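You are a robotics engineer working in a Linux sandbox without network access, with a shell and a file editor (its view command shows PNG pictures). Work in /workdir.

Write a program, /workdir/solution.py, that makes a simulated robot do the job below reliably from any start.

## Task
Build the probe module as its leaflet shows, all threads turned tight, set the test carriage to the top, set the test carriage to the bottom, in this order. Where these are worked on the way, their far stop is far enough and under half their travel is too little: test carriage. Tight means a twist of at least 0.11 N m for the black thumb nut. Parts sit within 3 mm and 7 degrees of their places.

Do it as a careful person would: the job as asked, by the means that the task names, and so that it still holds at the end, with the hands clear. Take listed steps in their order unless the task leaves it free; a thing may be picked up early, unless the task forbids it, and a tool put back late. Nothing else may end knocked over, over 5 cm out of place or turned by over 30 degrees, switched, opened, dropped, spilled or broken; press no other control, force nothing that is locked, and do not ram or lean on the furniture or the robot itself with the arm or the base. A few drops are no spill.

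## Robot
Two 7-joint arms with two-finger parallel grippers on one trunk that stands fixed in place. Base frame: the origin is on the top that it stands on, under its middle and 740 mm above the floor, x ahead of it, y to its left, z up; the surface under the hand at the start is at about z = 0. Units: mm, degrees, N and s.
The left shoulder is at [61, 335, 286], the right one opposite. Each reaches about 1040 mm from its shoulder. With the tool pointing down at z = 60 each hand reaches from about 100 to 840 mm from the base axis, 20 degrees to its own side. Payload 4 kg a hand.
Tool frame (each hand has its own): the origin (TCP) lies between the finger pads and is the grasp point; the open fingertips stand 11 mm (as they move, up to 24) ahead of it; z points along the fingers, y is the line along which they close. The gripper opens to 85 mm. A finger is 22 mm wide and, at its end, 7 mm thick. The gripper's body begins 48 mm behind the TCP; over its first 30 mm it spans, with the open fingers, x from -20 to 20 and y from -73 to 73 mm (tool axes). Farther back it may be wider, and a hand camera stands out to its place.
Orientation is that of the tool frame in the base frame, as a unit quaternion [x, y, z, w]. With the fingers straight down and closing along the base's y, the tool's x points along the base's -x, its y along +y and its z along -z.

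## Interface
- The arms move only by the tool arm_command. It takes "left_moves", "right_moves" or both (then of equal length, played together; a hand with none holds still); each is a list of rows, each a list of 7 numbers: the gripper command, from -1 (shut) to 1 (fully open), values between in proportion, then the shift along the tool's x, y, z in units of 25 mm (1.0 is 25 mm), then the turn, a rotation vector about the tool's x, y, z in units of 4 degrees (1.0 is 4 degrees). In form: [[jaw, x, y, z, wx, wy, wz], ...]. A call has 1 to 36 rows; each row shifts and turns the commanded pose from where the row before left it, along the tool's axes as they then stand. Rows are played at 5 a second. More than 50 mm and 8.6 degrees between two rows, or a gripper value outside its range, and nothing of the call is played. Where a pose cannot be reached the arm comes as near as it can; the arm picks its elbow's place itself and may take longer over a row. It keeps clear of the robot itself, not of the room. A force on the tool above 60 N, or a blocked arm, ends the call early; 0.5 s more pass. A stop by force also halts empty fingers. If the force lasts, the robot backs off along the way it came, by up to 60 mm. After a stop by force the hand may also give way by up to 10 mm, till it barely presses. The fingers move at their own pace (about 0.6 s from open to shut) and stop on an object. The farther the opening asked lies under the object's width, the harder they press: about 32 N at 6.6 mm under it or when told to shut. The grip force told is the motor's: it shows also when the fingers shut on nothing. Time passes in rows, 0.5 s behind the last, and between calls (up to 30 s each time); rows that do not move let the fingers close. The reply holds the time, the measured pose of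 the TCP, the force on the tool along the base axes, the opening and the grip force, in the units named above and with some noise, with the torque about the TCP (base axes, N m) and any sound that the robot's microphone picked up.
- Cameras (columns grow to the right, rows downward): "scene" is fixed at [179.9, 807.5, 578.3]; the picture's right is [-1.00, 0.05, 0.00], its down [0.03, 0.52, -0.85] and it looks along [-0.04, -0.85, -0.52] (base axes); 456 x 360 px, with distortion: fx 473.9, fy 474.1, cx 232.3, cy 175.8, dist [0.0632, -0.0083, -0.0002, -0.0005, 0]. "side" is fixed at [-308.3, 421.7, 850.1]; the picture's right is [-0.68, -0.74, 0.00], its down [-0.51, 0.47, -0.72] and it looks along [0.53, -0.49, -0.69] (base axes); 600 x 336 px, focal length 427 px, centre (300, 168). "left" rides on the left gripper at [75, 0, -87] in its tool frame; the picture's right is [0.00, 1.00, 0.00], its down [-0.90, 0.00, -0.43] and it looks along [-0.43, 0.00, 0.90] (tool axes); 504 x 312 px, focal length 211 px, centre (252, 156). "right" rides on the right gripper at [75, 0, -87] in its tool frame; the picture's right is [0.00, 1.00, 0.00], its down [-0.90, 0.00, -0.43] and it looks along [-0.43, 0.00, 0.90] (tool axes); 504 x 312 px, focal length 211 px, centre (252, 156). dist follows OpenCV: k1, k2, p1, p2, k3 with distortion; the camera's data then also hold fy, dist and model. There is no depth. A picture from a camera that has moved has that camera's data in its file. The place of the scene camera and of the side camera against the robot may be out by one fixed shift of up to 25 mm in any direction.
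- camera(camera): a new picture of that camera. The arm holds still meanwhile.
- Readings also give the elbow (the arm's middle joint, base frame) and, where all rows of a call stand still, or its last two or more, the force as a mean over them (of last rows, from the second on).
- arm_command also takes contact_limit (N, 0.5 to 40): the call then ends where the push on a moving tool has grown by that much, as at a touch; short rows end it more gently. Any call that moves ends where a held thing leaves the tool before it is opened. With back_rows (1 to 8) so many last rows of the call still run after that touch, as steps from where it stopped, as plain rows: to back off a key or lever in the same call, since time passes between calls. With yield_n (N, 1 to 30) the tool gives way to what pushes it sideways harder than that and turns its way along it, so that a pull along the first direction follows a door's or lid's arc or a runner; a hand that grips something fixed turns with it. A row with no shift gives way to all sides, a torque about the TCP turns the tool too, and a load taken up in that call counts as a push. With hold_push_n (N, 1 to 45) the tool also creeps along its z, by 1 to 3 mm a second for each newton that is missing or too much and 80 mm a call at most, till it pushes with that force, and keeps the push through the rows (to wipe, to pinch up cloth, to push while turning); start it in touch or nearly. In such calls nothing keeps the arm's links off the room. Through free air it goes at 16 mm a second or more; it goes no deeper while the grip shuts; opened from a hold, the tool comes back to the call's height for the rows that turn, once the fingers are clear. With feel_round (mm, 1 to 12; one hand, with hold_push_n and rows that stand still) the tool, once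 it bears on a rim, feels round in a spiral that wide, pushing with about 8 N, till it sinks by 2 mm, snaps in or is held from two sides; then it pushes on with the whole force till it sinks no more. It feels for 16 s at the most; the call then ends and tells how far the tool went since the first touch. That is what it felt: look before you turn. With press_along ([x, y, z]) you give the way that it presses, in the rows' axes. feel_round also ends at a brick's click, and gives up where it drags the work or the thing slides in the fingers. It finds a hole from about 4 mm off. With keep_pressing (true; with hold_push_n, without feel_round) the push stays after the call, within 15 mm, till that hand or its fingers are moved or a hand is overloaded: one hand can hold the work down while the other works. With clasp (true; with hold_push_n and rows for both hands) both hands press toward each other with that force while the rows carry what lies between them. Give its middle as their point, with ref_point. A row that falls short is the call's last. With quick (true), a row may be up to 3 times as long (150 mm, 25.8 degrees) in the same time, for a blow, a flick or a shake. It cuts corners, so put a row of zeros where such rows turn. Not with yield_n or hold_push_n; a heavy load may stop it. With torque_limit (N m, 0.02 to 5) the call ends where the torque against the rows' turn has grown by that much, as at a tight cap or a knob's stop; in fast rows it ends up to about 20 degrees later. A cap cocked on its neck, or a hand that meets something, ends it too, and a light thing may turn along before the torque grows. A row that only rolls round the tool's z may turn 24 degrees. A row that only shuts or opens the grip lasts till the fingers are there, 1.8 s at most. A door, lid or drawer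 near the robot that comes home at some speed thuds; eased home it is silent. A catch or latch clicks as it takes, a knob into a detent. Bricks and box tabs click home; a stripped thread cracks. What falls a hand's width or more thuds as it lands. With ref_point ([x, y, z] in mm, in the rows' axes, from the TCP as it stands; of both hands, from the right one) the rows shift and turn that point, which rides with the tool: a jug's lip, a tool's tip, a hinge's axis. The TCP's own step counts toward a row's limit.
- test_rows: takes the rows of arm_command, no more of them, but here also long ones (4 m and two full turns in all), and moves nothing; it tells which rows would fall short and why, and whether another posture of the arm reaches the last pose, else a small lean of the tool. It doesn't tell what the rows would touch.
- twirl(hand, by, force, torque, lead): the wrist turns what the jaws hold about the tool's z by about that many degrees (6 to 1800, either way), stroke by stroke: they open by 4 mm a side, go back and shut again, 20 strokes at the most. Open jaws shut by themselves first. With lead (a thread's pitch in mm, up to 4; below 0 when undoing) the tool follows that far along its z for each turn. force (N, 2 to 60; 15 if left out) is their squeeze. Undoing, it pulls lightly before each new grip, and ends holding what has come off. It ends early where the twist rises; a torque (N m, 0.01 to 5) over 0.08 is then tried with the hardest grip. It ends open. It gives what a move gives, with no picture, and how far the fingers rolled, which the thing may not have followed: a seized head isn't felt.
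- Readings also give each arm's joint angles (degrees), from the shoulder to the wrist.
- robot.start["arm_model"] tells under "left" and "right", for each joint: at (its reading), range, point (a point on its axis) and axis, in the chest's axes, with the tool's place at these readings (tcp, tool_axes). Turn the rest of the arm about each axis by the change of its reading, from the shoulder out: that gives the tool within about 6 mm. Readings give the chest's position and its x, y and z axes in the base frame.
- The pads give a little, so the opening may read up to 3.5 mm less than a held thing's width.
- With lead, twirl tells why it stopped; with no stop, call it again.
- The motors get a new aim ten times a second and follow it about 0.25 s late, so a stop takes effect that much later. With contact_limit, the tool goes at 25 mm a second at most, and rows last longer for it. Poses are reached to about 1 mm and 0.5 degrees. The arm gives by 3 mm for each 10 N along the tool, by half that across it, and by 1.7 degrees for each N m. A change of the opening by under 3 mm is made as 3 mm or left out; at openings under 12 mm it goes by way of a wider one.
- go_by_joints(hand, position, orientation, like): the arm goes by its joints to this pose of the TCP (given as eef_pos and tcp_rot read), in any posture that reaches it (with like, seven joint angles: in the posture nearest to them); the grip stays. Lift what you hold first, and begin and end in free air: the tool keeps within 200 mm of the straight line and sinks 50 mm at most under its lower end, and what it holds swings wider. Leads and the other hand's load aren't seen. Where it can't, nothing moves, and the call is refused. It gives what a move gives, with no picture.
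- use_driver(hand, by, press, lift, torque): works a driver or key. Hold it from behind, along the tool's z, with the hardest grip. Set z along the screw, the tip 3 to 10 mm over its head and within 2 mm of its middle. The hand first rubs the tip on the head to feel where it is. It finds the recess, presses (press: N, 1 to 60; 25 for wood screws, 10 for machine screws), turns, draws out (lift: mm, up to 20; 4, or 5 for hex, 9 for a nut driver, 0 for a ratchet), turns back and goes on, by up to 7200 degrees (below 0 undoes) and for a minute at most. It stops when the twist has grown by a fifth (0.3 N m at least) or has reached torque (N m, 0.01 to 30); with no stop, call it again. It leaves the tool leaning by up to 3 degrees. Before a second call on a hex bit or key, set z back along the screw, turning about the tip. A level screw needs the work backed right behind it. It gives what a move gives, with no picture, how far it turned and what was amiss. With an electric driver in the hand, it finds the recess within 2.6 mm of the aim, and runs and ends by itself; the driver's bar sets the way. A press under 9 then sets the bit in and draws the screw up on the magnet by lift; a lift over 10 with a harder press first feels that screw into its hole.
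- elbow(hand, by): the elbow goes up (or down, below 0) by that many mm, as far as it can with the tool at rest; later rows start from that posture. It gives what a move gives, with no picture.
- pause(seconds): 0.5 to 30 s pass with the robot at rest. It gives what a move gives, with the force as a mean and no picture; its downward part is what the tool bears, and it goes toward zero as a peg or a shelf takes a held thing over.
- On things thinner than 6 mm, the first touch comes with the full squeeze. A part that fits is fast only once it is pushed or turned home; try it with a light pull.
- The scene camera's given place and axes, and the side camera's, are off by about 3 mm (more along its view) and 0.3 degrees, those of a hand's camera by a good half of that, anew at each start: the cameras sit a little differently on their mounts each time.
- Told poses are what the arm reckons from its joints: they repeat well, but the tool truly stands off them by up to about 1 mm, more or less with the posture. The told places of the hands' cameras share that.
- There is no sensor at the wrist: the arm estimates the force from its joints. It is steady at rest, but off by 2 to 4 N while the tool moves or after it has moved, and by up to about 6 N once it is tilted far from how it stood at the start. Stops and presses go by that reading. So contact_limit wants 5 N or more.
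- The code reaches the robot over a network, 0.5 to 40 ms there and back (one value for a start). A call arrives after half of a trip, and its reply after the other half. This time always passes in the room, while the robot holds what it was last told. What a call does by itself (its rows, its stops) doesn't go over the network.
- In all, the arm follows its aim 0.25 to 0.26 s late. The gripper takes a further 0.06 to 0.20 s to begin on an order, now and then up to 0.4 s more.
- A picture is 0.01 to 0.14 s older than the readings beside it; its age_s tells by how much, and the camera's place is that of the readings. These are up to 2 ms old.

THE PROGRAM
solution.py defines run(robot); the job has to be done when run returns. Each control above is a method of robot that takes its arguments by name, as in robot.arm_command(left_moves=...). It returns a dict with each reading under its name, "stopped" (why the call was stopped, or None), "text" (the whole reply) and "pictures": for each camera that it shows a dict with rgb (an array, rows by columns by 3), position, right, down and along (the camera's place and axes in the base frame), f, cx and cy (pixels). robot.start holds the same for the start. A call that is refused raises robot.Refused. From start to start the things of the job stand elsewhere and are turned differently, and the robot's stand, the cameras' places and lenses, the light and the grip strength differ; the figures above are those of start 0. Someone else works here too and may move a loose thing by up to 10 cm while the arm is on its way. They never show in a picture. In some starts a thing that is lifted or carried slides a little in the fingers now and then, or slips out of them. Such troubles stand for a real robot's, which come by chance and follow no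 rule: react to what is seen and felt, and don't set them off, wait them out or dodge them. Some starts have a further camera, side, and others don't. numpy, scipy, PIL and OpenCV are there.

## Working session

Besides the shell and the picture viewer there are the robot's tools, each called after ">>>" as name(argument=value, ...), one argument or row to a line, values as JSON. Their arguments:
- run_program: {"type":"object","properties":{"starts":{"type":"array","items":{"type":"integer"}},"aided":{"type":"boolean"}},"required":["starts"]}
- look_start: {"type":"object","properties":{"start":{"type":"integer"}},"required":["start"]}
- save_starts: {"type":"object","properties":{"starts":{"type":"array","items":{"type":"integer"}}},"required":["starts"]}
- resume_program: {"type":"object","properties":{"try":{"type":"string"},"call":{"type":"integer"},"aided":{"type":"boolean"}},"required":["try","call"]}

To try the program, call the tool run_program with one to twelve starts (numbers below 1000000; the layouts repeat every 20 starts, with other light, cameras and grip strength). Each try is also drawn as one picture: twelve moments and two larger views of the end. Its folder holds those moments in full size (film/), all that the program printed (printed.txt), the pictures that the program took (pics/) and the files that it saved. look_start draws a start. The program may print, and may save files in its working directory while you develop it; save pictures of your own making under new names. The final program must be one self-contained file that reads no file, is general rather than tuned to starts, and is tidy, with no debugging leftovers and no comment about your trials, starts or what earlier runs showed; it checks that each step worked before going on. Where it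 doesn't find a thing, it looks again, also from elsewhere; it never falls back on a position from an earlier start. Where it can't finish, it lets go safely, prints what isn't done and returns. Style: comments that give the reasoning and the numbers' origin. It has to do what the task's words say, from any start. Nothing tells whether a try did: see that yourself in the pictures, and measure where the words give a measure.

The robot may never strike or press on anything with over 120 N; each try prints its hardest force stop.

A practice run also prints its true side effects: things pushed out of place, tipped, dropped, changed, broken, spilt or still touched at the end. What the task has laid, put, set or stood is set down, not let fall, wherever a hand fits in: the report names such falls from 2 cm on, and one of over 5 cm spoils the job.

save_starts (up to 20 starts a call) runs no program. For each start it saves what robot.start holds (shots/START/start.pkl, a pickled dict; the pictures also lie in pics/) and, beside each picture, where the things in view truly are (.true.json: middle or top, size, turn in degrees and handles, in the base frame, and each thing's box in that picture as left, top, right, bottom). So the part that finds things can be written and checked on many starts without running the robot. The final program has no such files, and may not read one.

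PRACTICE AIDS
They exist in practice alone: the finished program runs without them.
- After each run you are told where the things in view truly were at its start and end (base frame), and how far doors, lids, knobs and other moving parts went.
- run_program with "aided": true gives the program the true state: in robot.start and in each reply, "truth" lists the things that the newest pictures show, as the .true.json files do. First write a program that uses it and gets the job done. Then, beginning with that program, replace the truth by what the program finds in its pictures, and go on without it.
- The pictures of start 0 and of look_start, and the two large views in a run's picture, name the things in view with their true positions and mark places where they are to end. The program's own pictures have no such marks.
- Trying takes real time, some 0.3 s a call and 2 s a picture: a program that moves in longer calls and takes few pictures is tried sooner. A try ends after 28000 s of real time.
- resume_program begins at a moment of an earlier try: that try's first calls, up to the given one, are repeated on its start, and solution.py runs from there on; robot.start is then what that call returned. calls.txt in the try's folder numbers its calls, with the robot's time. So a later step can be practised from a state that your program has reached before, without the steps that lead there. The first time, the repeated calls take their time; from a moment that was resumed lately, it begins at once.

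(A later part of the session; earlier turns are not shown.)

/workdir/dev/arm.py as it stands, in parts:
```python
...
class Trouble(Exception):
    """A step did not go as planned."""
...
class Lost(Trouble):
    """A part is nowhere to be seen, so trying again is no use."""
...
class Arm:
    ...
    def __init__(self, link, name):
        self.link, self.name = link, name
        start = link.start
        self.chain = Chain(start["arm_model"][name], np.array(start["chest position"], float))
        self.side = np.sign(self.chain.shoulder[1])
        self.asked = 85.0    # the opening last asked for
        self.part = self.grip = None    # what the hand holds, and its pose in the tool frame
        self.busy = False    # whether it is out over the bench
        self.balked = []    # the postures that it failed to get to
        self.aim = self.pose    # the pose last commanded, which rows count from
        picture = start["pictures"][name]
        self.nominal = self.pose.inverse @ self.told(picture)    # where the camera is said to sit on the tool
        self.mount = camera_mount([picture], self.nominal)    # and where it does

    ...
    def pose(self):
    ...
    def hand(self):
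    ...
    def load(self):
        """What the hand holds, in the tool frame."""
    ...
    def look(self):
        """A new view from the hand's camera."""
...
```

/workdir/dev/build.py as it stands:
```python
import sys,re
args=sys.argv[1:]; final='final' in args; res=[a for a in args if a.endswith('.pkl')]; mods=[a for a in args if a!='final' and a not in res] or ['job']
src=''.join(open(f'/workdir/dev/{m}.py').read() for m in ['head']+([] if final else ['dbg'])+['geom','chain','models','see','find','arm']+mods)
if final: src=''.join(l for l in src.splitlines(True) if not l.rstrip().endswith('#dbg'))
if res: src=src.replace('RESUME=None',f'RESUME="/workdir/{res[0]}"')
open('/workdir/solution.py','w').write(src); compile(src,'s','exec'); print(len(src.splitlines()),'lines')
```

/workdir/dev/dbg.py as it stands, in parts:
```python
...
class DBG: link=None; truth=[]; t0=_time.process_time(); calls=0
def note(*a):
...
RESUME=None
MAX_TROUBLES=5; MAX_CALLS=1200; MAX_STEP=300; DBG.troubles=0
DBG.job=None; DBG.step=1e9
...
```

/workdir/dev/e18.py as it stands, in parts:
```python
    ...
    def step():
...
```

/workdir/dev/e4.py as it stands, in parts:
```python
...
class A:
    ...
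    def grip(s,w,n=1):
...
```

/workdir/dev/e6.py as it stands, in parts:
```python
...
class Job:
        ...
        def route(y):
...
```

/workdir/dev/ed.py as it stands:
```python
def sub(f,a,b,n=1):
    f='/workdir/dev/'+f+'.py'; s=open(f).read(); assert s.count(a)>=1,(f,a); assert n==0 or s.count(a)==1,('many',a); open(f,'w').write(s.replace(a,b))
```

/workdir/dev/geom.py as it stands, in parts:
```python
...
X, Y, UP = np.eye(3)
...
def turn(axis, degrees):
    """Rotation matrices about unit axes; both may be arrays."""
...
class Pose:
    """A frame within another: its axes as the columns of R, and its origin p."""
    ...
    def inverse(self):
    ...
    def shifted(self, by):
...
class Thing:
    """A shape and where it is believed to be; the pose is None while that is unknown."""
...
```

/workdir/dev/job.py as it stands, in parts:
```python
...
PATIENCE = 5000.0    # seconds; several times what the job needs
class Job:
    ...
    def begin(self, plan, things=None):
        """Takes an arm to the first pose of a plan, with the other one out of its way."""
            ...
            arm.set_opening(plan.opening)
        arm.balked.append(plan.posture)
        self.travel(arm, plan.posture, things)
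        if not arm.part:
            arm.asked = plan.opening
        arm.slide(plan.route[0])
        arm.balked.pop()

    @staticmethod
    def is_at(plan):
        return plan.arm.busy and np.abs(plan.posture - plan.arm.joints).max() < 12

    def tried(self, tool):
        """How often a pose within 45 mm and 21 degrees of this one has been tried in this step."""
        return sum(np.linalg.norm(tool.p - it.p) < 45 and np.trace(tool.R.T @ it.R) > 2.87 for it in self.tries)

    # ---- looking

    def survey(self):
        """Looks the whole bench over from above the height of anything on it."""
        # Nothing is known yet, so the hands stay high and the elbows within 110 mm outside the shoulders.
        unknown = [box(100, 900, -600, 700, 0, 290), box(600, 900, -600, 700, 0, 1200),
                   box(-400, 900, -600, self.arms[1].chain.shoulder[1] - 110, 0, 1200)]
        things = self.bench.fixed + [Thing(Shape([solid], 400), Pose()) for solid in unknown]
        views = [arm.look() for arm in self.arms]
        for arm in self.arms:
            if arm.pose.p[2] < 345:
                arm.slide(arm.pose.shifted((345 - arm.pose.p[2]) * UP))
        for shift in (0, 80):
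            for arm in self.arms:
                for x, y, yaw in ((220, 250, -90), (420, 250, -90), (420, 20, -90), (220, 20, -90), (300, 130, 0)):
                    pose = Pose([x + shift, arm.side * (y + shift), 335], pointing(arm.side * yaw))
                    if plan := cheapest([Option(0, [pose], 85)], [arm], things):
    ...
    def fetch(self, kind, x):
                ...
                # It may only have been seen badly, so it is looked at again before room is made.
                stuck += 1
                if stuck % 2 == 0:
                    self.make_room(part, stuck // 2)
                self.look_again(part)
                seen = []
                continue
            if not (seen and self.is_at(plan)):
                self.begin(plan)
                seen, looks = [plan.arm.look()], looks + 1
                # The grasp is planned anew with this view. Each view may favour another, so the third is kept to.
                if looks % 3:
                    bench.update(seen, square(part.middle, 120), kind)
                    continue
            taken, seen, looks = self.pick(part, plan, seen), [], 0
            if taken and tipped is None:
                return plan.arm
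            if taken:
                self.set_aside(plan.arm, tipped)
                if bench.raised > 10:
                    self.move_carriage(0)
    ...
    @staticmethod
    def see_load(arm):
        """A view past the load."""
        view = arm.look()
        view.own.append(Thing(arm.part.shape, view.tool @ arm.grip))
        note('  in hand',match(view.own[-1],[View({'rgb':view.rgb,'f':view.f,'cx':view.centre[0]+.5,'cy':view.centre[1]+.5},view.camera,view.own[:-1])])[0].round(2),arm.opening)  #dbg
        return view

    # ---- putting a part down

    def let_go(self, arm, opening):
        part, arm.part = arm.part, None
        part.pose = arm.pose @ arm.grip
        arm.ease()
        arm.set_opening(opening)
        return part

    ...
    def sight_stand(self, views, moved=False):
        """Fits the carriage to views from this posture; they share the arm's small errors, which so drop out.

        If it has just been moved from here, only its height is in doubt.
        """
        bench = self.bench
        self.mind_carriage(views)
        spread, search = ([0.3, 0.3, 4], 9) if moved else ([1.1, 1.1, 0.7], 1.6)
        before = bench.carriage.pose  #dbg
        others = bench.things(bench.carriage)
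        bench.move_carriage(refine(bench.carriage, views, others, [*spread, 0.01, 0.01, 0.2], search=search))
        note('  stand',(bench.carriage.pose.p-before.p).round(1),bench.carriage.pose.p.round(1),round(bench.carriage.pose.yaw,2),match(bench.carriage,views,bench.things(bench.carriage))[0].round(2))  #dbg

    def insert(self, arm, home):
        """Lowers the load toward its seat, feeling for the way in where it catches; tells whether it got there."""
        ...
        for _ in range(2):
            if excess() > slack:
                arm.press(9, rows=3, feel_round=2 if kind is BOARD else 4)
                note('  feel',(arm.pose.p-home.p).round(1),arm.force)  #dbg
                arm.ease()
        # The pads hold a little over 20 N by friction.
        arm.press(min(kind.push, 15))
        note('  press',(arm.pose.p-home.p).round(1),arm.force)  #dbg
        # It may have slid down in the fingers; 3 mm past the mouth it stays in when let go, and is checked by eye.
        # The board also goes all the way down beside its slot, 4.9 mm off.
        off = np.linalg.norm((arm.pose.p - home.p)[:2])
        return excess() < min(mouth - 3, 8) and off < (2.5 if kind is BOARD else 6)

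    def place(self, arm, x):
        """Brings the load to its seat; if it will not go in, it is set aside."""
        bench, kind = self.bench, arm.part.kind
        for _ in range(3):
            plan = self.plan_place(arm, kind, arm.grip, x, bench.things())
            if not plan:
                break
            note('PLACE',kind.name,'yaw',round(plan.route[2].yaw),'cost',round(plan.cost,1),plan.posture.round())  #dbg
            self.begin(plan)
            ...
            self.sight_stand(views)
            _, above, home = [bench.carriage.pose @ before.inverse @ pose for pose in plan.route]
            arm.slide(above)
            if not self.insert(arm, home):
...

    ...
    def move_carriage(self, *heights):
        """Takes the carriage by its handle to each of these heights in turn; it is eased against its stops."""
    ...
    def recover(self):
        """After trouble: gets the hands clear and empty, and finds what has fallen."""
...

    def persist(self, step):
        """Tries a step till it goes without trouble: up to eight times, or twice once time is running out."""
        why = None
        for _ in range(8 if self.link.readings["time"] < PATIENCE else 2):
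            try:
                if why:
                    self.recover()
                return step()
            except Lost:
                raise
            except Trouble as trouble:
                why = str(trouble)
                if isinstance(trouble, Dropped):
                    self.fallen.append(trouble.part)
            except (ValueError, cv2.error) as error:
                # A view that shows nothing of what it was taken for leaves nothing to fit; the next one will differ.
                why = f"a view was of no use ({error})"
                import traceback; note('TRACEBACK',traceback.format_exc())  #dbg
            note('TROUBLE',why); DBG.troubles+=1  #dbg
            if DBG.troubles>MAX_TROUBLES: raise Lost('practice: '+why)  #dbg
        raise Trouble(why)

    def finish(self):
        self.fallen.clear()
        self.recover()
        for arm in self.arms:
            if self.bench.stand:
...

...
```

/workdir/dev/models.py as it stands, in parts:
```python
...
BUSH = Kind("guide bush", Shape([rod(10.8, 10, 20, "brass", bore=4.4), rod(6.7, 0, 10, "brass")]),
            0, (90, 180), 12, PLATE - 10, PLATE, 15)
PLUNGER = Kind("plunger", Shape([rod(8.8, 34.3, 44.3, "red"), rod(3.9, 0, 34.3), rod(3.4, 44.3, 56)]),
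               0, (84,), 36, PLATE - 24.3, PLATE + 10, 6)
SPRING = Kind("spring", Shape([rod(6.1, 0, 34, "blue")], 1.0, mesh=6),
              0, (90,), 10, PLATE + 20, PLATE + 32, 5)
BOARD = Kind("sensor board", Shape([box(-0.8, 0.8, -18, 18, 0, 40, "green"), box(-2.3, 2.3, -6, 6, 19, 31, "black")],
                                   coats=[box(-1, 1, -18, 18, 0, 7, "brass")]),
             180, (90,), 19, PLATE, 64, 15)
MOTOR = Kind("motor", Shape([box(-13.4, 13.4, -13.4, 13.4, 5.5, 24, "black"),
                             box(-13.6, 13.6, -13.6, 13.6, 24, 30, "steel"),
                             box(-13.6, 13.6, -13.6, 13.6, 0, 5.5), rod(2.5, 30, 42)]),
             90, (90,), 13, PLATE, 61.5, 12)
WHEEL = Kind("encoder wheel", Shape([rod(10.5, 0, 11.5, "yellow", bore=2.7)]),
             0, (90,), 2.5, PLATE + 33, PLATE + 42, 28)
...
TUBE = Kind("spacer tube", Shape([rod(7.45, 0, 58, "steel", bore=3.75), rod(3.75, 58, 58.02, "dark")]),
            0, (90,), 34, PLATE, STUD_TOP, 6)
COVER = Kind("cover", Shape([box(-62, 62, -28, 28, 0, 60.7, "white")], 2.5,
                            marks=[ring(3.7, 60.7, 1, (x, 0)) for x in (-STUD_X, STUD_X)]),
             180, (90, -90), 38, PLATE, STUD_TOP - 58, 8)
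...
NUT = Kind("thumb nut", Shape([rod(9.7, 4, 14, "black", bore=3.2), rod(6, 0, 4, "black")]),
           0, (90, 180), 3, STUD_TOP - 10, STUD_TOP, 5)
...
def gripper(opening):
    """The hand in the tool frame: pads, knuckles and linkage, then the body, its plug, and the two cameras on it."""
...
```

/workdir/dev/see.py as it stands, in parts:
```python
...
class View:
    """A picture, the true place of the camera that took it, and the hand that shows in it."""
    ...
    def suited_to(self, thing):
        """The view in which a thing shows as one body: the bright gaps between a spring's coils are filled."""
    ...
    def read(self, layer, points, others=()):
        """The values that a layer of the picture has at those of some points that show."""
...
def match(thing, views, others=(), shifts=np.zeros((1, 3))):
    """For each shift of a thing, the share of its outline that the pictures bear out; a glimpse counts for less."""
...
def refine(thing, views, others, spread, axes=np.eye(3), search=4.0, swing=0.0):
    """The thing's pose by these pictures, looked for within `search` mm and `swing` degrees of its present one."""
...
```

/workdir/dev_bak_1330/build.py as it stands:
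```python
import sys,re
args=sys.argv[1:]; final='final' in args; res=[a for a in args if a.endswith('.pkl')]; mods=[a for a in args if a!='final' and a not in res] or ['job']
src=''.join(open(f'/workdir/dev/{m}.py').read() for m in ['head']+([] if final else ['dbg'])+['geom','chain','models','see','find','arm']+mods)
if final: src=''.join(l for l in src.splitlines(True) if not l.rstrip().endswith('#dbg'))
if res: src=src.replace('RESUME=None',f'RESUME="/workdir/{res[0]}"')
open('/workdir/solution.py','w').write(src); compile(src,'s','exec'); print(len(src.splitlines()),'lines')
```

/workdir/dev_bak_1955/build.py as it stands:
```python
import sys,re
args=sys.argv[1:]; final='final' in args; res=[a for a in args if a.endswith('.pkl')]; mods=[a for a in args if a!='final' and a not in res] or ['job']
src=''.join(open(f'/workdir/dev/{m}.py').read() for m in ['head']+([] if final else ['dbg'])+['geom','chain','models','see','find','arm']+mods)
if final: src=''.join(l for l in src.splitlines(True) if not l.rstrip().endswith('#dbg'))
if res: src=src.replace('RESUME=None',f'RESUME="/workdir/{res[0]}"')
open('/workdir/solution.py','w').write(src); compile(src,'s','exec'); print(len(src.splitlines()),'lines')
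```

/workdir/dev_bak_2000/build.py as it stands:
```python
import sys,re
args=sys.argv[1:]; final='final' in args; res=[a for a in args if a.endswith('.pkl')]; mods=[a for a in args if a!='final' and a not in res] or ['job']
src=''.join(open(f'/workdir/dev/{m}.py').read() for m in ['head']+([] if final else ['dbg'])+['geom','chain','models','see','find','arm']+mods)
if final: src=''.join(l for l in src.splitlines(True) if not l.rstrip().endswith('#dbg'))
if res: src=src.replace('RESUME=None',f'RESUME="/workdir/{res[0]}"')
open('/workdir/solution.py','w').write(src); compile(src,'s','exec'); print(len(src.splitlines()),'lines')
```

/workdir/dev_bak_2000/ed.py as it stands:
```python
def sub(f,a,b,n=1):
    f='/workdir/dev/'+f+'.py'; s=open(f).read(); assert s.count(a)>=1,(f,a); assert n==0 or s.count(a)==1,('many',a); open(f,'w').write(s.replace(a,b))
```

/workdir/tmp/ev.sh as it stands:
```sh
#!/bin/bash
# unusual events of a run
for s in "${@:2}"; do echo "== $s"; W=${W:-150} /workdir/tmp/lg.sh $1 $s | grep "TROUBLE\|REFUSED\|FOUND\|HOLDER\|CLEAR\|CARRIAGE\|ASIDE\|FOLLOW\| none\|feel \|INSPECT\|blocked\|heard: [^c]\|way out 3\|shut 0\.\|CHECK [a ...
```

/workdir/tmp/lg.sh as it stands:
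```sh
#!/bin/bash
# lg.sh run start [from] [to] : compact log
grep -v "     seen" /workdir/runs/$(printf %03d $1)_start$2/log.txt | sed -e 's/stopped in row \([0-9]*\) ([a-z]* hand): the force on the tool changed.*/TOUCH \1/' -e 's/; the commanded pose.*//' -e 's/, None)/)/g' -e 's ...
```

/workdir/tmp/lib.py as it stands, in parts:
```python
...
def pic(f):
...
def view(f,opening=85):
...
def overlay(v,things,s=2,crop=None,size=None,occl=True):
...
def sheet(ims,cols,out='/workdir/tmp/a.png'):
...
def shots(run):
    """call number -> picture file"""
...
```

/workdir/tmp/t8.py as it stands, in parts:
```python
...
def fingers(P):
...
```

```bash
cd /workdir && export OMP_NUM_THREADS=1 OPENBLAS_NUM_THREADS=1 && ls runs/*/hand.pkl | wc -l && cat > tmp/t120.py <<'EOF'
import sys; sys.path.insert(0,'/workdir/tmp')
from lib import *
import re
KINDS={k.name:k for k in (BUSH,PLUNGER,SPRING,BOARD,MOTOR,WHEEL,TUBE,COVER,NUT)}
def slide(load,views):
    s=np.arange(-10,4.1,.5); sh=s[:,None]*UP
    sc=0
    for v,l in zip(views,load): sc=sc+match(l,[v.suited_to(l)],[],sh)
    sc=sc/len(views)
    return s[sc.argmax()],sc.max(),sc[np.abs(s)<1.1].max()
if __name__=='__main__':
  for f in sorted(glob.glob('/workdir/runs/04[1-7]_start*/hand.pkl')):
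    d=os.path.dirname(f); run=os.path.basename(d); S=shots(run); R=[]
    with open(f,'rb') as h:
        try:
            while 1: R.append(pickle.load(h))
        except EOFError: pass
    R={r['call']:r for r in R}; L=open(d+'/log.txt').read().splitlines()
    for i,l in enumerate(L):
        if ' PLACE ' not in l: continue
        calls=[]; ex=None; st=None
        for m in L[i+1:]:
            if ' PLACE ' in m or 'TROUBLE' in m or 'CHECK' in m or 'ASIDE' in m: break
            c=int(re.search(r'#(\d+)',m)[1])
            if 'in hand' in m: calls.append(c)
            if ' stand [' in m and st is None: st=float(re.findall(r'\[([^\]]*)\]',m)[2].split()[2])
            if ' press [' in m: ex=float(re.findall(r'\[([^\]]*)\]',m)[1].split()[2]); break
        if len(calls)<2 or ex is None: continue
        V=[];T=[]
        for c in calls[-2:]:
            r=R[c]; tool=Pose(*r['tool']); v=View(pic(S[c]),Pose(*r['camera']),[Thing(gripper(round(r['opening'])),tool)])
            V.append(v); T.append(Thing(KINDS[r['kind']].shape,tool@Pose(*r['grip'])))
        print(run,calls[-1],r['kind'][:8],'felt %.1f'%(ex+st),'seen %.1f %.2f %.2f'%slide(T,V))
EOF
python tmp/t120.py > /tmp/o.txt 2>&1; wc -l /tmp/o.txt; awk '{n=NF; f=$(n-4); s=$(n-2); if (f>1.8||f<-1.5||s>1.1||s<-1.1) print}' /tmp/o.txt | head -60
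```

```text
48
99 /tmp/o.txt
042_start62 55 guide bu felt -2.5 seen -0.5 0.67 0.67
042_start62 148 sensor b felt 0.5 seen 1.5 0.59 0.58
042_start62 370 encoder  felt 0.5 seen 1.5 0.47 0.46
043_start55 78 guide bu felt -1.8 seen -0.5 0.73 0.73
043_start59 182 plunger felt -1.7 seen -0.5 0.49 0.49
044_start55 77 guide bu felt -2.0 seen -0.5 0.71 0.71
044_start55 137 spring felt -0.1 seen -10.0 0.12 0.08
044_start55 164 sensor b felt -0.1 seen 1.5 0.53 0.52
045_start66 294 spacer t felt -0.6 seen -1.5 0.68 0.64
045_start67 112 spring felt 0.0 seen 2.5 0.18 0.12
045_start67 182 motor felt 0.9 seen -1.5 0.55 0.54
046_start69 52 guide bu felt 2.9 seen -4.5 0.62 0.55
```

```bash
cd /workdir && export OMP_NUM_THREADS=1 OPENBLAS_NUM_THREADS=1 && cat > tmp/t121.py <<'EOF'
import sys; sys.path.insert(0,'/workdir/tmp')
from t120 import *
from collections import defaultdict
D=defaultdict(list)
for f in sorted(glob.glob('/workdir/runs/0[45][0-9]_start*/log.txt')):
    k=None
    for m in open(f):
        if ' PLACE ' in m: k=m.split('PLACE ')[1].split(' yaw')[0]; st=None
        if ' stand [' in m: st=float(re.findall(r'\[([^\]]*)\]',m)[2].split()[2])
        if ' press [' in m and k and st is not None:
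            ex=float(re.findall(r'\[([^\]]*)\]',m)[1].split()[2])
            if abs(ex)<3 and abs(st)<3: D[k].append((ex,st))
            k=None
for k,v in D.items():
    v=np.array(v); print(k,len(v),'ex %.2f+-%.2f'%(v[:,0].mean(),v[:,0].std()),'ex+st %.2f+-%.2f'%(v.sum(1).mean(),v.sum(1).std()),'st %.2f+-%.2f'%(v[:,1].mean(),v[:,1].std()),v[:,1].min())
S=shots('055_start58')
def V(c,o): v=view(S[c],o); v.tool=v.own[0].pose; return v
v=V(165,28); pose=Pose([212.9,-31.9,0],turn(UP,38.3)); g=v.tool.inverse@pose; g.p[0]-=0.7; g.p[1]=0
ims=[overlay(v,[Thing(MOTOR.shape,v.tool@g)],crop=Thing(MOTOR.shape,v.tool@g),size=300)]
for cs in ((173,175),(191,193),(209,211)):
    vs=[V(c,28) for c in cs]; T=[Thing(MOTOR.shape,v.tool@g) for v in vs]; print(slide(T,vs))
    if cs[0]==173: ims+=[overlay(v,[t],crop=t,size=300) for v,t in zip(vs,T)]
sheet(ims,3)
EOF
python tmp/t121.py
```

```text
spring 16 ex 0.05+-0.78 ex+st -0.08+-0.21 st -0.12+-0.64 -1.4
sensor board 18 ex 0.72+-0.74 ex+st 0.36+-0.42 st -0.36+-0.56 -1.5
spacer tube 31 ex 0.17+-0.43 ex+st -0.12+-0.35 st -0.29+-0.44 -1.3
guide bush 16 ex -0.43+-1.10 ex+st -0.51+-1.20 st -0.08+-0.54 -1.2
plunger 15 ex 0.48+-0.87 ex+st 0.35+-0.56 st -0.13+-0.50 -1.3
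motor 16 ex 0.26+-0.80 ex+st 0.21+-0.31 st -0.06+-0.67 -1.4
encoder wheel 15 ex 0.91+-0.69 ex+st 0.73+-0.44 st -0.18+-0.39 -1.3
cover 16 ex 0.91+-0.55 ex+st 0.69+-0.38 st -0.22+-0.33 -0.8
thumb nut 26 ex -0.47+-0.53 ex+st -0.19+-0.25 st 0.28+-0.46 -0.7
(np.float64(-5.0), np.float64(0.5467213549991201), np.float64(0.3385840793644973))
(np.float64(-3.0), np.float64(0.560320766777797), np.float64(0.38652663513868685))
(np.float64(-3.0), np.float64(0.5770927307586557), np.float64(0.3847640479437924))
```

View /workdir/tmp/a.png

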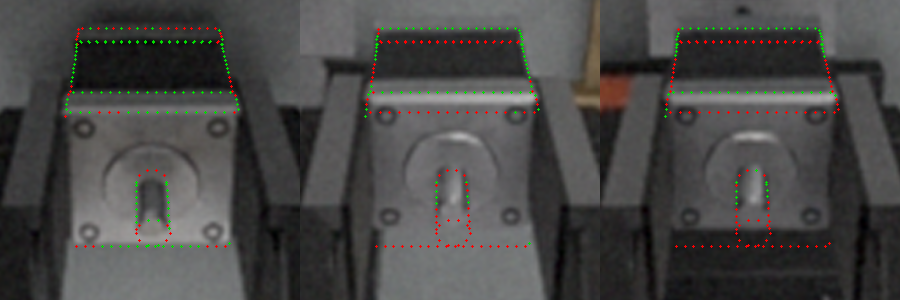

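```bash
cd /workdir && export OMP_NUM_THREADS=1 OPENBLAS_NUM_THREADS=1 && cat > tmp/t122.py <<'EOF'
import sys; sys.path.insert(0,'/workdir/tmp')
from t120 import *
n=0
for f in sorted(glob.glob('/workdir/runs/0[34][0-9]_start*/hand.pkl'))+sorted(glob.glob('/workdir/runs/050_start*/hand.pkl')):
    d=os.path.dirname(f); run=os.path.basename(d); R=[]
    try: S=shots(run)
    except Exception: continue
    with open(f,'rb') as h:
        try:
            while 1: R.append(pickle.load(h))
        except EOFError: pass
    L=open(d+'/log.txt').read().splitlines()
    for r in R:
        c=r['call']
        if c not in S: continue
        tool=Pose(*r['tool']); p=pic(S[c])
        if np.linalg.norm(np.array(p['position'])-r['camera'][0])>8: continue
        v=View(p,Pose(*r['camera']),[Thing(gripper(round(r['opening'])),tool)])
        load=Thing(KINDS[r['kind']].shape,tool@Pose(*r['grip']))
        if load.foot<15: continue
        s=np.arange(0,8.1,.5); sc=match(load,[v.suited_to(load)],[],s[:,None]*-UP); n+=1
        if sc.max()>max(.35,sc[:4].max()+.03):
            nxt=[m[m.index('#'):][:60] for m in L if (' press [' in m or ' down [' in m) and c<int(re.search(r'#(\d+)',m)[1])<c+16][:1]
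            print(run,c,r['kind'],s[sc.argmax()],'%.2f %.2f'%(sc.max(),sc[:4].max()),round(load.pose.tilt),round(180-tool.tilt),nxt)
print(n)
EOF
python tmp/t122.py
```

```text
030_start42 48 guide bush 4.5 0.76 0.49 0 0 []
030_start42 52 guide bush 4.0 0.65 0.44 0 0 []
030_start42 54 guide bush 4.5 0.61 0.41 0 0 []
044_start64 108 spring 2.0 0.39 0.36 0 0 ['#117]   press [ 0.6  0.2 -0.4] [ 0. -1.  6.]']
046_start69 47 guide bush 5.0 0.79 0.68 0 15 ['#62]   press [ 0.5 -0.6  2.6] [-2.5 -0.9 15.5]']
046_start69 50 guide bush 4.5 0.65 0.55 0 15 ['#62]   press [ 0.5 -0.6  2.6] [-2.5 -0.9 15.5]']
046_start69 488 motor 2.5 0.79 0.74 90 55 ['#490]   down [ 0.2 -0.2  1. ] [ 1.2 -0.4  3.5]']
541
```

```bash
cd /workdir && cat > /tmp/e.py <<'EOF'
from ed import sub
J='job'
s=open('/workdir/dev/job.py').read()
a=s.index("    @staticmethod\n    def see_load(arm):"); b=s.index("    # ---- putting a part down")
s=s[:a]+'''    @staticmethod
    def see_load(arm):
        """A view past the load; takes note if the load has slid down in the fingers."""
        view = arm.look()
        load = Thing(arm.part.shape, view.tool @ arm.grip)
        slides = np.arange(0, 8.1, 0.5)[:, None] * -UP
        scores = match(load, [view.suited_to(load)], shifts=slides)
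        note('  in hand',scores[0].round(2),arm.opening)  #dbg
        # One view tells the height to 1.5 mm, and by chance another height scores up to 0.05 better.
        if scores.max() > max(0.4, scores[:4].max() + 0.06):
            note('SLID',slides[scores.argmax()],scores.max().round(2),scores[:4].max().round(2))  #dbg
            load.pose = load.pose.shifted(slides[scores.argmax()])
            arm.grip = view.tool.inverse @ load.pose
        view.own.append(load)
        return view

'''+s[b:]
a=s.index("    def persist(self, step):"); b=s.index("    def finish(self):")
s=s[:a]+'''    def persist(self, step):
        """Tries a step till it goes without trouble: up to eight times, or twice once time is running out."""
        why, failures = None, 0
        while failures < (8 if self.link.readings["time"] < PATIENCE else 2):
            failures += 1
            try:
                if why:
                    self.recover()
                return step()
            except Lost:
                raise
            except Dropped as drop:
                # A drop comes by chance and says little against trying again, so it counts by half.
                why, failures = str(drop), failures - 0.5
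                self.fallen.append(drop.part)
            except Trouble as trouble:
                why = str(trouble)
            except (ValueError, cv2.error) as error:
                # A view that shows nothing of what it was taken for leaves nothing to fit; the next one will differ.
                why = f"a view was of no use ({error})"
                import traceback; note('TRACEBACK',traceback.format_exc())  #dbg
            note('TROUBLE',why); DBG.troubles+=1  #dbg
            if DBG.troubles>MAX_TROUBLES: raise Lost('practice: '+why)  #dbg
        raise Trouble(why)

'''+s[b:]
open('/workdir/dev/job.py','w').write(s)
sub(J,'''            self.begin(plan)
            views = [self.see_load(arm)]
            arm.slide(plan.route[1])
''','''            self.begin(plan)
            planned = arm.grip
            views = [self.see_load(arm)]
            arm.slide(plan.route[1])
''')
sub(J,'''            _, above, home = [bench.carriage.pose @ before.inverse @ pose for pose in plan.route]
''','''            _, above, home = [bench.carriage.pose @ before.inverse @ pose @ planned @ arm.grip.inverse
                              for pose in plan.route]
''')
sub(J,'''        bench.move_carriage(refine(bench.carriage, views, others, [*spread, 0.01, 0.01, 0.2], search=search))
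''','''        seen = refine(bench.carriage, views, others, [*spread, 0.01, 0.01, 0.2], search=search)
        # The views tell its height to a millimetre, but it cannot be below its stop.
        bench.move_carriage(seen.shifted(max(-seen.p[2], 0) * UP))
''')
sub(J,'''        # It may have slid down in the fingers; 3 mm past the mouth it stays in when let go, and is checked by eye.
''','''        # Once it is 3 mm past the mouth it stays in when let go, and is then checked by eye.
''')
sub('dbg','MAX_TROUBLES=5;','MAX_TROUBLES=10;')
EOF
cd dev && PYTHONPATH=. python /tmp/e.py && cd .. && sed -i 's/TROUBLE\\|REFUSED/TROUBLE\\|SLID\\|REFUSED/' tmp/ev.sh && ls runs/055_start58/*.pkl && python dev/build.py job runs/055_start58/state_672.pkl && grep -n "^67[0-4] " runs/055_start58/calls.txt
```

```text
runs/055_start58/state_120.pkl
runs/055_start58/state_156.pkl
runs/055_start58/state_272.pkl
runs/055_start58/state_275.pkl
runs/055_start58/state_35.pkl
runs/055_start58/state_354.pkl
runs/055_start58/state_357.pkl
runs/055_start58/state_386.pkl
runs/055_start58/state_433.pkl
runs/055_start58/state_517.pkl
runs/055_start58/state_67.pkl
runs/055_start58/state_672.pkl
runs/055_start58/state_94.pkl
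2687 lines
670:670 1367.8 s go_by_joints
671:671 1368.9 s arm_command
672:672 1368.9 s camera
673:673 1381.6 s go_by_joints
674:674 1385.2 s go_by_joints
```

>>> resume_program(
  try="055_start58",
  call=672,
)

```text
start 58: the program ran to its end; ended at 1909 s after 249 calls; force stops 0; side effects: none; picture: runs/056_start58/film.png
truly, at the start (base frame, mm): brass guide bush middle [212.0, 157.0, 10.0], turned 51.0 degrees; red probe plunger middle [321.0, 128.0, 28.0], turned 84.0 degrees; blue coil spring middle [314.0, 261.0, 17.0], turned -102.0 degrees; green sensor board middle [459.0, 194.0, 20.0], turned -92.0 degrees; small square motor middle [214.0, -31.0, 21.0], turned 128.0 degrees; spacer tube middle [193.0, -345.0, 29.0], turned 30.0 degrees; spacer tube middle [183.0, -254.0, 29.0], turned 25.0 degrees; white module cover middle [366.0, -172.0, 30.0], turned 22.0 degrees; yellow encoder wheel middle [454.0, -58.0, 6.0], turned 96.0 degrees; black thumb nut middle [125.0, -55.0, 7.0], turned -82.0 degrees; black thumb nut middle [385.0, -42.0, 7.0], turned 15.0 degrees; test carriage middle [415.0, 53.0, 63.0], slid to 0.0 (shut 0.0, open 150.0); probe module leaflet middle [626.0, -179.0, 133.0], turned -92.0 degrees; wooden parts holder middle [415.0, 196.0, 12.0], turned -92.0 degrees; purple motor driver middle [405.0, 355.0, 13.0], turned -90.0 degrees; yellow fuse module middle [335.0, 355.0, 14.0], turned -90.0 degrees
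truly, at the end (base frame, mm): brass guide bush middle [321.0, 55.0, 55.0], turned 9.0 degrees; red probe plunger middle [322.0, 55.0, 59.0], turned 114.0 degrees; green sensor board middle [342.0, 55.0, 75.0], turned -89.0 degrees; small square motor middle [366.0, 56.0, 76.0], turned -180.0 degrees; spacer tube middle [394.0, 55.0, 84.0], turned 165.0 degrees; spacer tube middle [296.0, 55.0, 84.0], turned 138.0 degrees; white module cover middle [345.0, 56.0, 86.0], turned 90.0 degrees; yellow encoder wheel middle [366.0, 56.0, 94.0], turned 141.0 degrees; black thumb nut middle [296.0, 55.0, 123.0], turned -129.0 degrees; black thumb nut middle [394.0, 55.0, 123.0], turned -77.0 degrees; test carriage middle [415.0, 53.0, 63.0], slid to -0.0 (shut 0.0, open 150.0)
truly, parts that move: test carriage slides from 0 (shut) to 150 (open) mm: 0 at the start, 0 to 150 on the way, -0 at the end
```

```bash
cd /workdir && ls runs | tail -2; W=170 tmp/lg.sh 56 58 | grep -v "ease\|back off\|stroke\|torque\|TOUCH"
```

```text
055_start89
056_start58
1368#672] STEP 3
1368#672] PLAN cover [320.3 -89. 28.2] 90 52 0.65 left yaw 85 lean 25 open 75 cost 24.6 tipped 90 [70. 65. -0. 28. 11. 109. 27.] []
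1390#678] PLAN cover [320.3 -89. 28.2] 90 52 0.65 left yaw 85 lean 25 open 75 cost 18.1 tipped 90 [70. 65. -0. 28. 11. 109. 27.] []
1393#680] ends 91.8 -9.5 []
1393#680] near 0.74 [] [0.75] [320. -89.1 27.9] 89.8 99.9 []
1399#683] shut 60.5 33.8 [-0.4 -0.1 -0.5] [0.5 -1.6 3.7]
1399#684] grip [0.3 -0. 0. ]
1399#684] way out 2 [-5. -51. 111.] 16.0
1401#686] > arm_command stopped in row 3 (left hand): the held thing left the tool
1403#686] TROUBLE the cover fell
1405#689] INSPECT [315. -139. 10.] left 60 0 6.2
1409#692] INSPECT [315. -139. 10.] left -150 20 9.1
1417#695] INSPECT [315. -139. 10.] left -90 40 8.9
1424#699] INSPECT [315. -139. 10.] left 0 40 12.0
1437#705] FOUND cover [-2.9 -3.3 86.3] 3 -1 0.12 foot 54.0 level 0 next 0.0 [341.6 51.6 86.3] []
1437#705] INSPECT [232. -273. 30.] left 0 0 6.0
1473#709] INSPECT [241. -274. 30.] left 30 0 5.5
1478#713] INSPECT [241. -274. 30.] left 180 20 9.3
1488#717] INSPECT [241. -274. 30.] left -90 20 9.2
1495#721] INSPECT [241. -274. 30.] left -120 40 16.1
1501#725] ends 14.9 -3.3 []
1501#725] PLAN cover [241.9 -275. 30.3] 0 88 0.81 left yaw 88 lean 0 open 70 cost 2.8 tipped None [73. 50. -0. 52. 0. 78. 19.] []
1510#728] PLAN cover [241.9 -275. 30.3] 0 88 0.81 left yaw 88 lean 0 open 70 cost 0.8 tipped None [73. 50. -0. 52. 0. 78. 19.] []
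1512#730] ends 0.0 0.0 []
1512#730] near 0.93 [] [0.91] [240.9 -275. 30.3] 0.0 87.9 []
1517#733] shut 55.9 34.1 [-0. -0.3 0.1] [0. -2.8 2. ]
1517#734] grip [-0.3 0. 0. ]
1517#734] way out 2 [-0. 0. 122.] 16.0
1521#736] PLACE cover yaw -180 cost 1.5 [35. 13. 0. 113. -0. 54. -35.]
1526#740] in hand 0.58 55.9
1527#742] in hand 0.58 55.9
1527#742] stand [-1.7 -0. 1.2] [343.4 53.8 0. ] 0.44 0.58
1533#744] insert [-0.2 -0. 20.9] [1.6 -1.1 2.9]
1535#745] nudge [-0.2 -0.2 20.9] [1. -0.4 7.3]
1535#746] > arm_command the left tool went since the first touch: [1.5, 2.6, -20] | stopped in row 3 (left hand): it sank and bears again, or is held from two sides
1541#746] feel [1.4 2.3 0.8] [-0.2 -0.1 3.1]
1544#749] press [1.6 2.2 0.8] [-1.1 0.7 7.2]
1552#757] CHECK cover [0.7 0. 0. ] 0.94 0.5 else [0.7 0. 6.5] 0.37 [0. 1.2 -0.1] left 150 [343.4 53.8 85.3] []
1552#757] STEP 2
1552#757] PLAN thumb nut [124.8 -55.6 7. ] 0 0 0.74 left yaw 127 lean 0 open 33 cost 2.7 tipped None [80. 23. -0. 111. 0. 46. -28.] []
1556#760] PLAN thumb nut [385. -40.7 7. ] 0 0 0.72 left yaw 67 lean 0 open 33 cost 4.5 tipped None [49. 34. -0. 91. 0. 55. 65.] []
1565#763] PLAN thumb nut [384.2 -41.5 7. ] 0 0 0.77 left yaw 68 lean 0 open 33 cost 1.0 tipped None [49. 34. -0. 91. 0. 55. 63.] []
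1567#765] near 0.76 [] [0.76] [384.4 -41.4 7. ] 0.0 0.0 []
1572#768] shut 19.7 33.7 [-0.3 0. -0.2] [0.1 -3.1 0.6]
1572#769] grip [0.2 0. 0. ]
1572#769] way out 2 [-0. -0. 122.] 10.2
1575#772] in hand 0.46 19.7
1575#772] PLACE thumb nut yaw 24 cost 2.0 [45. 29. -0. 93. -0. 57. 111.]
1579#775] in hand 0.31 19.7
1580#777] in hand 0.32 19.7
1580#777] stand [0.7 1.9 0.3] [344. 55.7 0.3] 0.08 0.52
1585#779] insert [-0.1 -0.4 -0.7] [0.1 -0.1 6.6]
1586#780] press [-0.1 -0.4 -0.7] [0.5 -0.5 4.8]
1590#784] TIGHTEN left 105 -75 14.2 [20. 24. -36. 110. 17. 51. 11.]
1600#790] stand [0. -0.4 -0. ] [344. 55.3 0.3] -0.12 0.51
1713#829] CHECK thumb nut [0. 0. -0.5] 0.83 0.83 else [0. 0. 3.] 0.28 [-0.2 0.5 0. ] left 60 [393.1 55.2 123. ] []
1713#829] STEP 1
1713#829] PLAN thumb nut [124. -55.4 7. ] 0 0 0.68 left yaw 23 lean 0 open 33 cost 1.8 tipped None [80. 23. -0. 111. 0. 46. 77.] []
1717#832] PLAN thumb nut [124.3 -54.6 7. ] 0 0 0.84 left yaw 22 lean 0 open 33 cost 0.7 tipped None [80. 23. -0. 111. 0. 46. 78.] []
1719#834] near 0.81 [] [0.77] [124.5 -54.5 7. ] 0.0 0.0 []
1724#837] shut 19.2 33.6 [-0.1 0.1 0. ] [0.2 -2.6 3.5]
1724#838] grip [0.2 -0. 0. ]
1724#838] way out 2 [-0. -0. 122.] 10.5
1728#840] PLACE thumb nut yaw 22 cost 1.4 [55. 22. 0. 106. -0. 52. 104.]
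1731#843] in hand 0.5 19.2
1732#845] in hand 0.49 19.2
1732#845] stand [-0.5 0.3 0.2] [343.5 55.6 0.5] -0.1 0.48
1737#847] insert [0.4 -0.4 -0.9] [2.9 -2.9 6.1]
1738#848] press [0.4 -0.4 -0.9] [3.5 -3.1 4.8]
1742#852] TIGHTEN left 105 -75 12.9 [42. 23. 0. 105. -0. 52. 34.]
1750#858] stand [0.4 -0. -0.3] [343.9 55.6 0.1] -0.23 0.55
1859#895] CHECK thumb nut [0. 0. -0.5] 0.82 0.82 else [-0.7 0. 3. ] 0.22 [0.2 0.9 -0.2] left 60 [294.9 55.8 122.8] []
1859#895] STEP 0
1859#895] CARRIAGE (150, 0) left 90 10 [84. -67.7 66.2] 32 3.4 [48. 40. -0. 75. 7. 73. 39.]
1863#900] stand [-0. -0.2 0. ] [343.8 55.4 0.2] -0.1 0.59
1868#903] shut 15.9 [1. -0.2 0.3] [1.5 -0.7 1. ]
1877#905] moved 150.0 150.2 [3.7 -6. -4. ] 15.9
1888#908] moved 0.1 0.1 [2. 0.3 12.7] 15.9
1897#912] pushed 28.6 [-1.2 -2.6 4. ]
1899#916] stand [0. 0.2 -0. ] [343.8 55.6 0. ] -0.18 0.57
1909#921] END 0
```

```bash
cd /workdir && python dev/build.py final && grep -nE "\b(DBG|note|true|keep|save|restore|Spy)\(|DBG|#dbg|open\(|pickle|traceback" solution.py; awk 'length>120' solution.py | wc -l; python tmp/lint.py | grep -v "unused local"; grep -niE "#.*\b(trial|start [0-9]|earlier run|practice|try [0-9]|debug|todo)\b" solution.py; cp -r dev dev_bak_2230; cp solution.py tmp/final_v1.py; sed -n '/^def run/,$p' solution.py
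```

```text
2589 lines
0
UNDEFINED self top
def run(robot):
    job = Job(robot)
    try:
        job.persist(job.survey)
        # A step is done over if a falling part may have undone it.
        for _ in range(2 * len(STEPS)):
            if job.to_build:
                job.persist(job.build_on)
        if job.to_build:
            raise Trouble("parts kept coming out again")
        job.persist(lambda: job.move_carriage(TRAVEL, 0))
    except Trouble as trouble:
        left = [f"the {kind.name}" for kind, _ in job.to_build] + ["the carriage's run to the top and the bottom"]
        print(f"Stopped, because {trouble}. Not done: {', '.join(left)}.")
    try:
        job.persist(job.finish)
    except Trouble as trouble:
        print(f"The hands are not clear, because {trouble}.")
    if np.linalg.norm(job.holder_shift) > 45:
        print("The board's holder could not be slid back to its place.")
```

>>> run_program(
  starts=[100,101],
)

```text
start 100: the program ran to its end; ended at 884 s after 477 calls; force stops 0; side effects: none; picture: runs/057_start100/film.png
truly, at the start (base frame, mm): brass guide bush middle [92.0, 116.0, 10.0], turned -79.0 degrees; red probe plunger middle [244.0, 233.0, 28.0], turned -174.0 degrees; blue coil spring middle [250.0, 306.0, 17.0], turned 58.0 degrees; green sensor board middle [382.0, 229.0, 20.0], turned -67.0 degrees; small square motor middle [163.0, -124.0, 21.0], turned 91.0 degrees; spacer tube middle [135.0, -43.0, 29.0], turned -44.0 degrees; spacer tube middle [163.0, -208.0, 29.0], turned 21.0 degrees; white module cover middle [230.0, -303.0, 30.0], turned 149.0 degrees; yellow encoder wheel middle [302.0, -104.0, 6.0], turned 110.0 degrees; black thumb nut middle [355.0, 86.0, 7.0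], turned 80.0 degrees; black thumb nut middle [300.0, -56.0, 7.0], turned -7.0 degrees; test carriage middle [365.0, 53.0, 63.0], slid to 0.0 (shut 0.0, open 150.0); wooden parts holder middle [341.0, 212.0, 12.0], turned -67.0 degrees; purple motor driver middle [355.0, 355.0, 13.0], turned -90.0 degrees; yellow fuse module middle [285.0, 355.0, 14.0], turned -90.0 degrees; probe module leaflet middle [584.0, -199.0, 133.0], turned -89.0 degrees
truly, at the end (base frame, mm): brass guide bush middle [271.0, 55.0, 55.0], turned -110.0 degrees; red probe plunger middle [270.0, 55.0, 59.0], turned -159.0 degrees; blue coil spring middle [270.0, 56.0, 92.0], turned 103.0 degrees; green sensor board middle [292.0, 55.0, 75.0], turned -91.0 degrees; small square motor middle [316.0, 56.0, 76.0], turned -180.0 degrees; spacer tube middle [246.0, 55.0, 84.0], turned -59.0 degrees; spacer tube middle [344.0, 55.0, 84.0], turned 36.0 degrees; white module cover middle [296.0, 54.0, 86.0], turned 90.0 degrees; yellow encoder wheel middle [316.0, 56.0, 94.0], turned 125.0 degrees; black thumb nut middle [246.0, 55.0, 123.0], turned 14.0 degrees; black thumb nut middle [344.0, 55.0, 123.0], turned -72.0 degrees; test carriage middle [365.0, 53.0, 63.0], slid to -0.0 (shut 0.0, open 150.0)
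truly, parts that move: test carriage slides from 0 (shut) to 150 (open) mm: 0 at the start, 0 to 150 on the way, -0 at the end

start 101: the program ran to its end; ended at 1037 s after 537 calls; force stops 0; side effects: none; picture: runs/057_start101/film.png
truly, at the start (base frame, mm): brass guide bush middle [239.0, 24.0, 10.0], turned -48.0 degrees; red probe plunger middle [418.0, 224.0, 8.0], turned 24.0 degrees; blue coil spring middle [281.0, -69.0, 17.0], turned 147.0 degrees; green sensor board middle [440.0, 289.0, 20.0], turned -60.0 degrees; small square motor middle [133.0, -237.0, 21.0], turned 45.0 degrees; spacer tube middle [96.0, -11.0, 29.0], turned 24.0 degrees; spacer tube middle [385.0, -290.0, 29.0], turned 171.0 degrees; white module cover middle [389.0, -74.0, 30.0], turned 41.0 degrees; yellow encoder wheel middle [319.0, -198.0, 6.0], turned 79.0 degrees; black thumb nut middle [164.0, 25.0, 7.0], turned -146.0 degrees; black thumb nut middle [256.0, -200.0, 7.0], turned 62.0 degrees; test carriage middle [415.0, 53.0, 63.0], slid to 0.0 (shut 0.0, open 150.0); probe module leaflet middle [622.0, -206.0, 133.0], turned -92.0 degrees
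truly, at the end (base frame, mm): brass guide bush middle [321.0, 55.0, 55.0], turned -78.0 degrees; red probe plunger middle [321.0, 55.0, 59.0], turned -161.0 degrees; blue coil spring middle [321.0, 55.0, 92.0], turned 146.0 degrees; green sensor board middle [342.0, 56.0, 75.0], turned -91.0 degrees; small square motor middle [366.0, 56.0, 76.0], turned -180.0 degrees; spacer tube middle [394.0, 55.0, 84.0], turned -161.0 degrees; spacer tube middle [296.0, 55.0, 84.0], turned -129.0 degrees; white module cover middle [345.0, 55.0, 86.0], turned 90.0 degrees; yellow encoder wheel middle [366.0, 56.0, 94.0], turned 93.0 degrees; black thumb nut middle [296.0, 55.0, 123.0], turned 115.0 degrees; black thumb nut middle [394.0, 55.0, 123.0], turned 144.0 degrees; test carriage middle [415.0, 53.0, 63.0], slid to -0.0 (shut 0.0, open 150.0)
truly, parts that move: test carriage slides from 0 (shut) to 150 (open) mm: 0 at the start, 0 to 150 on the way, -0 at the end
```

View /workdir/runs/057_start101/film.png

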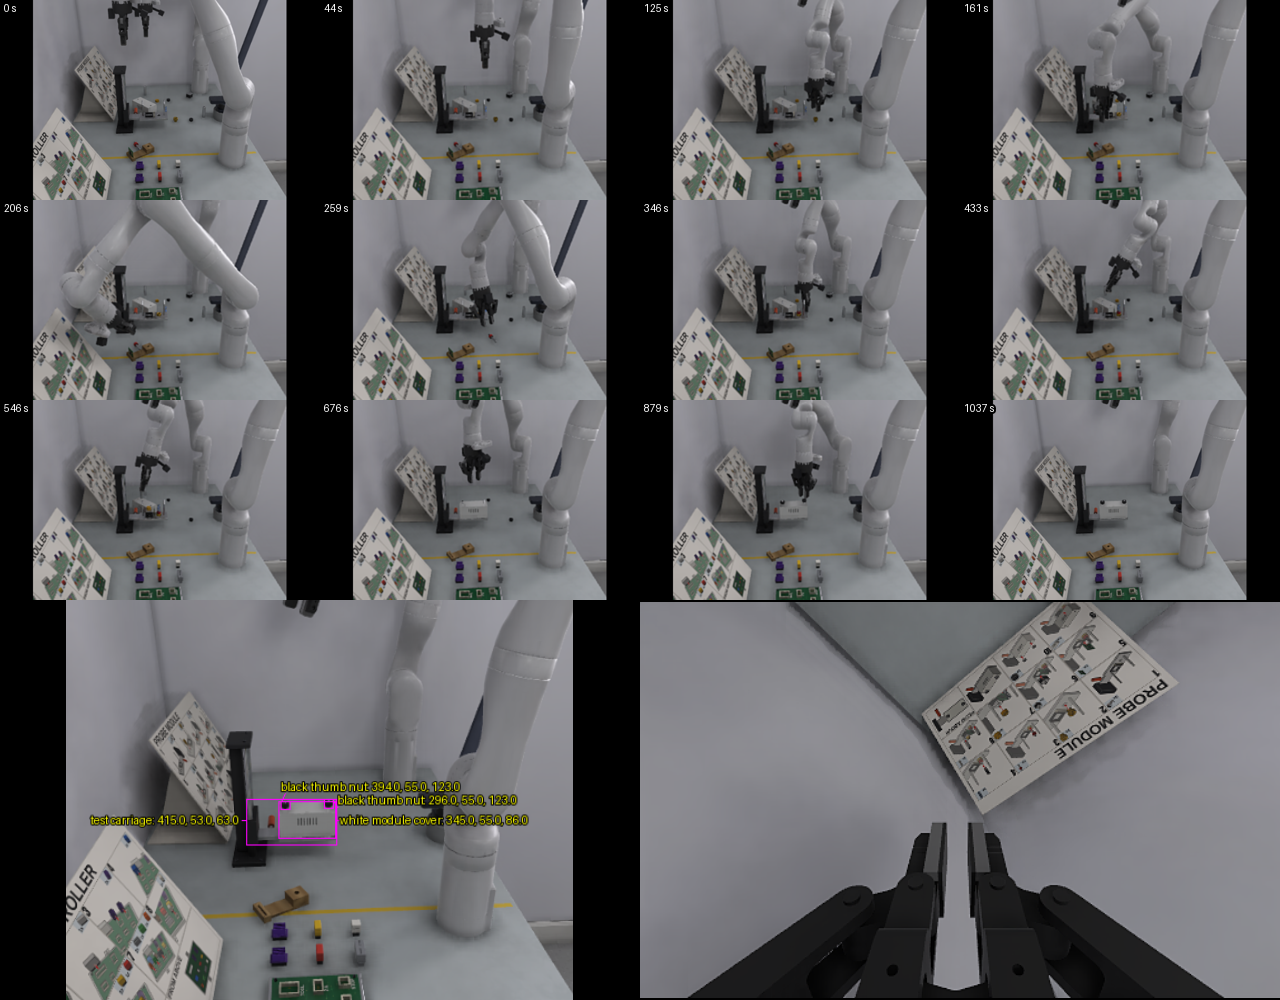

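```bash
cd /workdir && ls runs/057_start100; head -5 runs/057_start100/calls.txt; cat runs/057_start10*/printed.txt | head
```

```text
calls.txt
film
film.png
pics
printed.txt
solution.py
1 0.3 s camera
2 0.3 s camera
3 1.2 s arm_command
4 3.3 s go_by_joints
5 16.8 s go_by_joints
```

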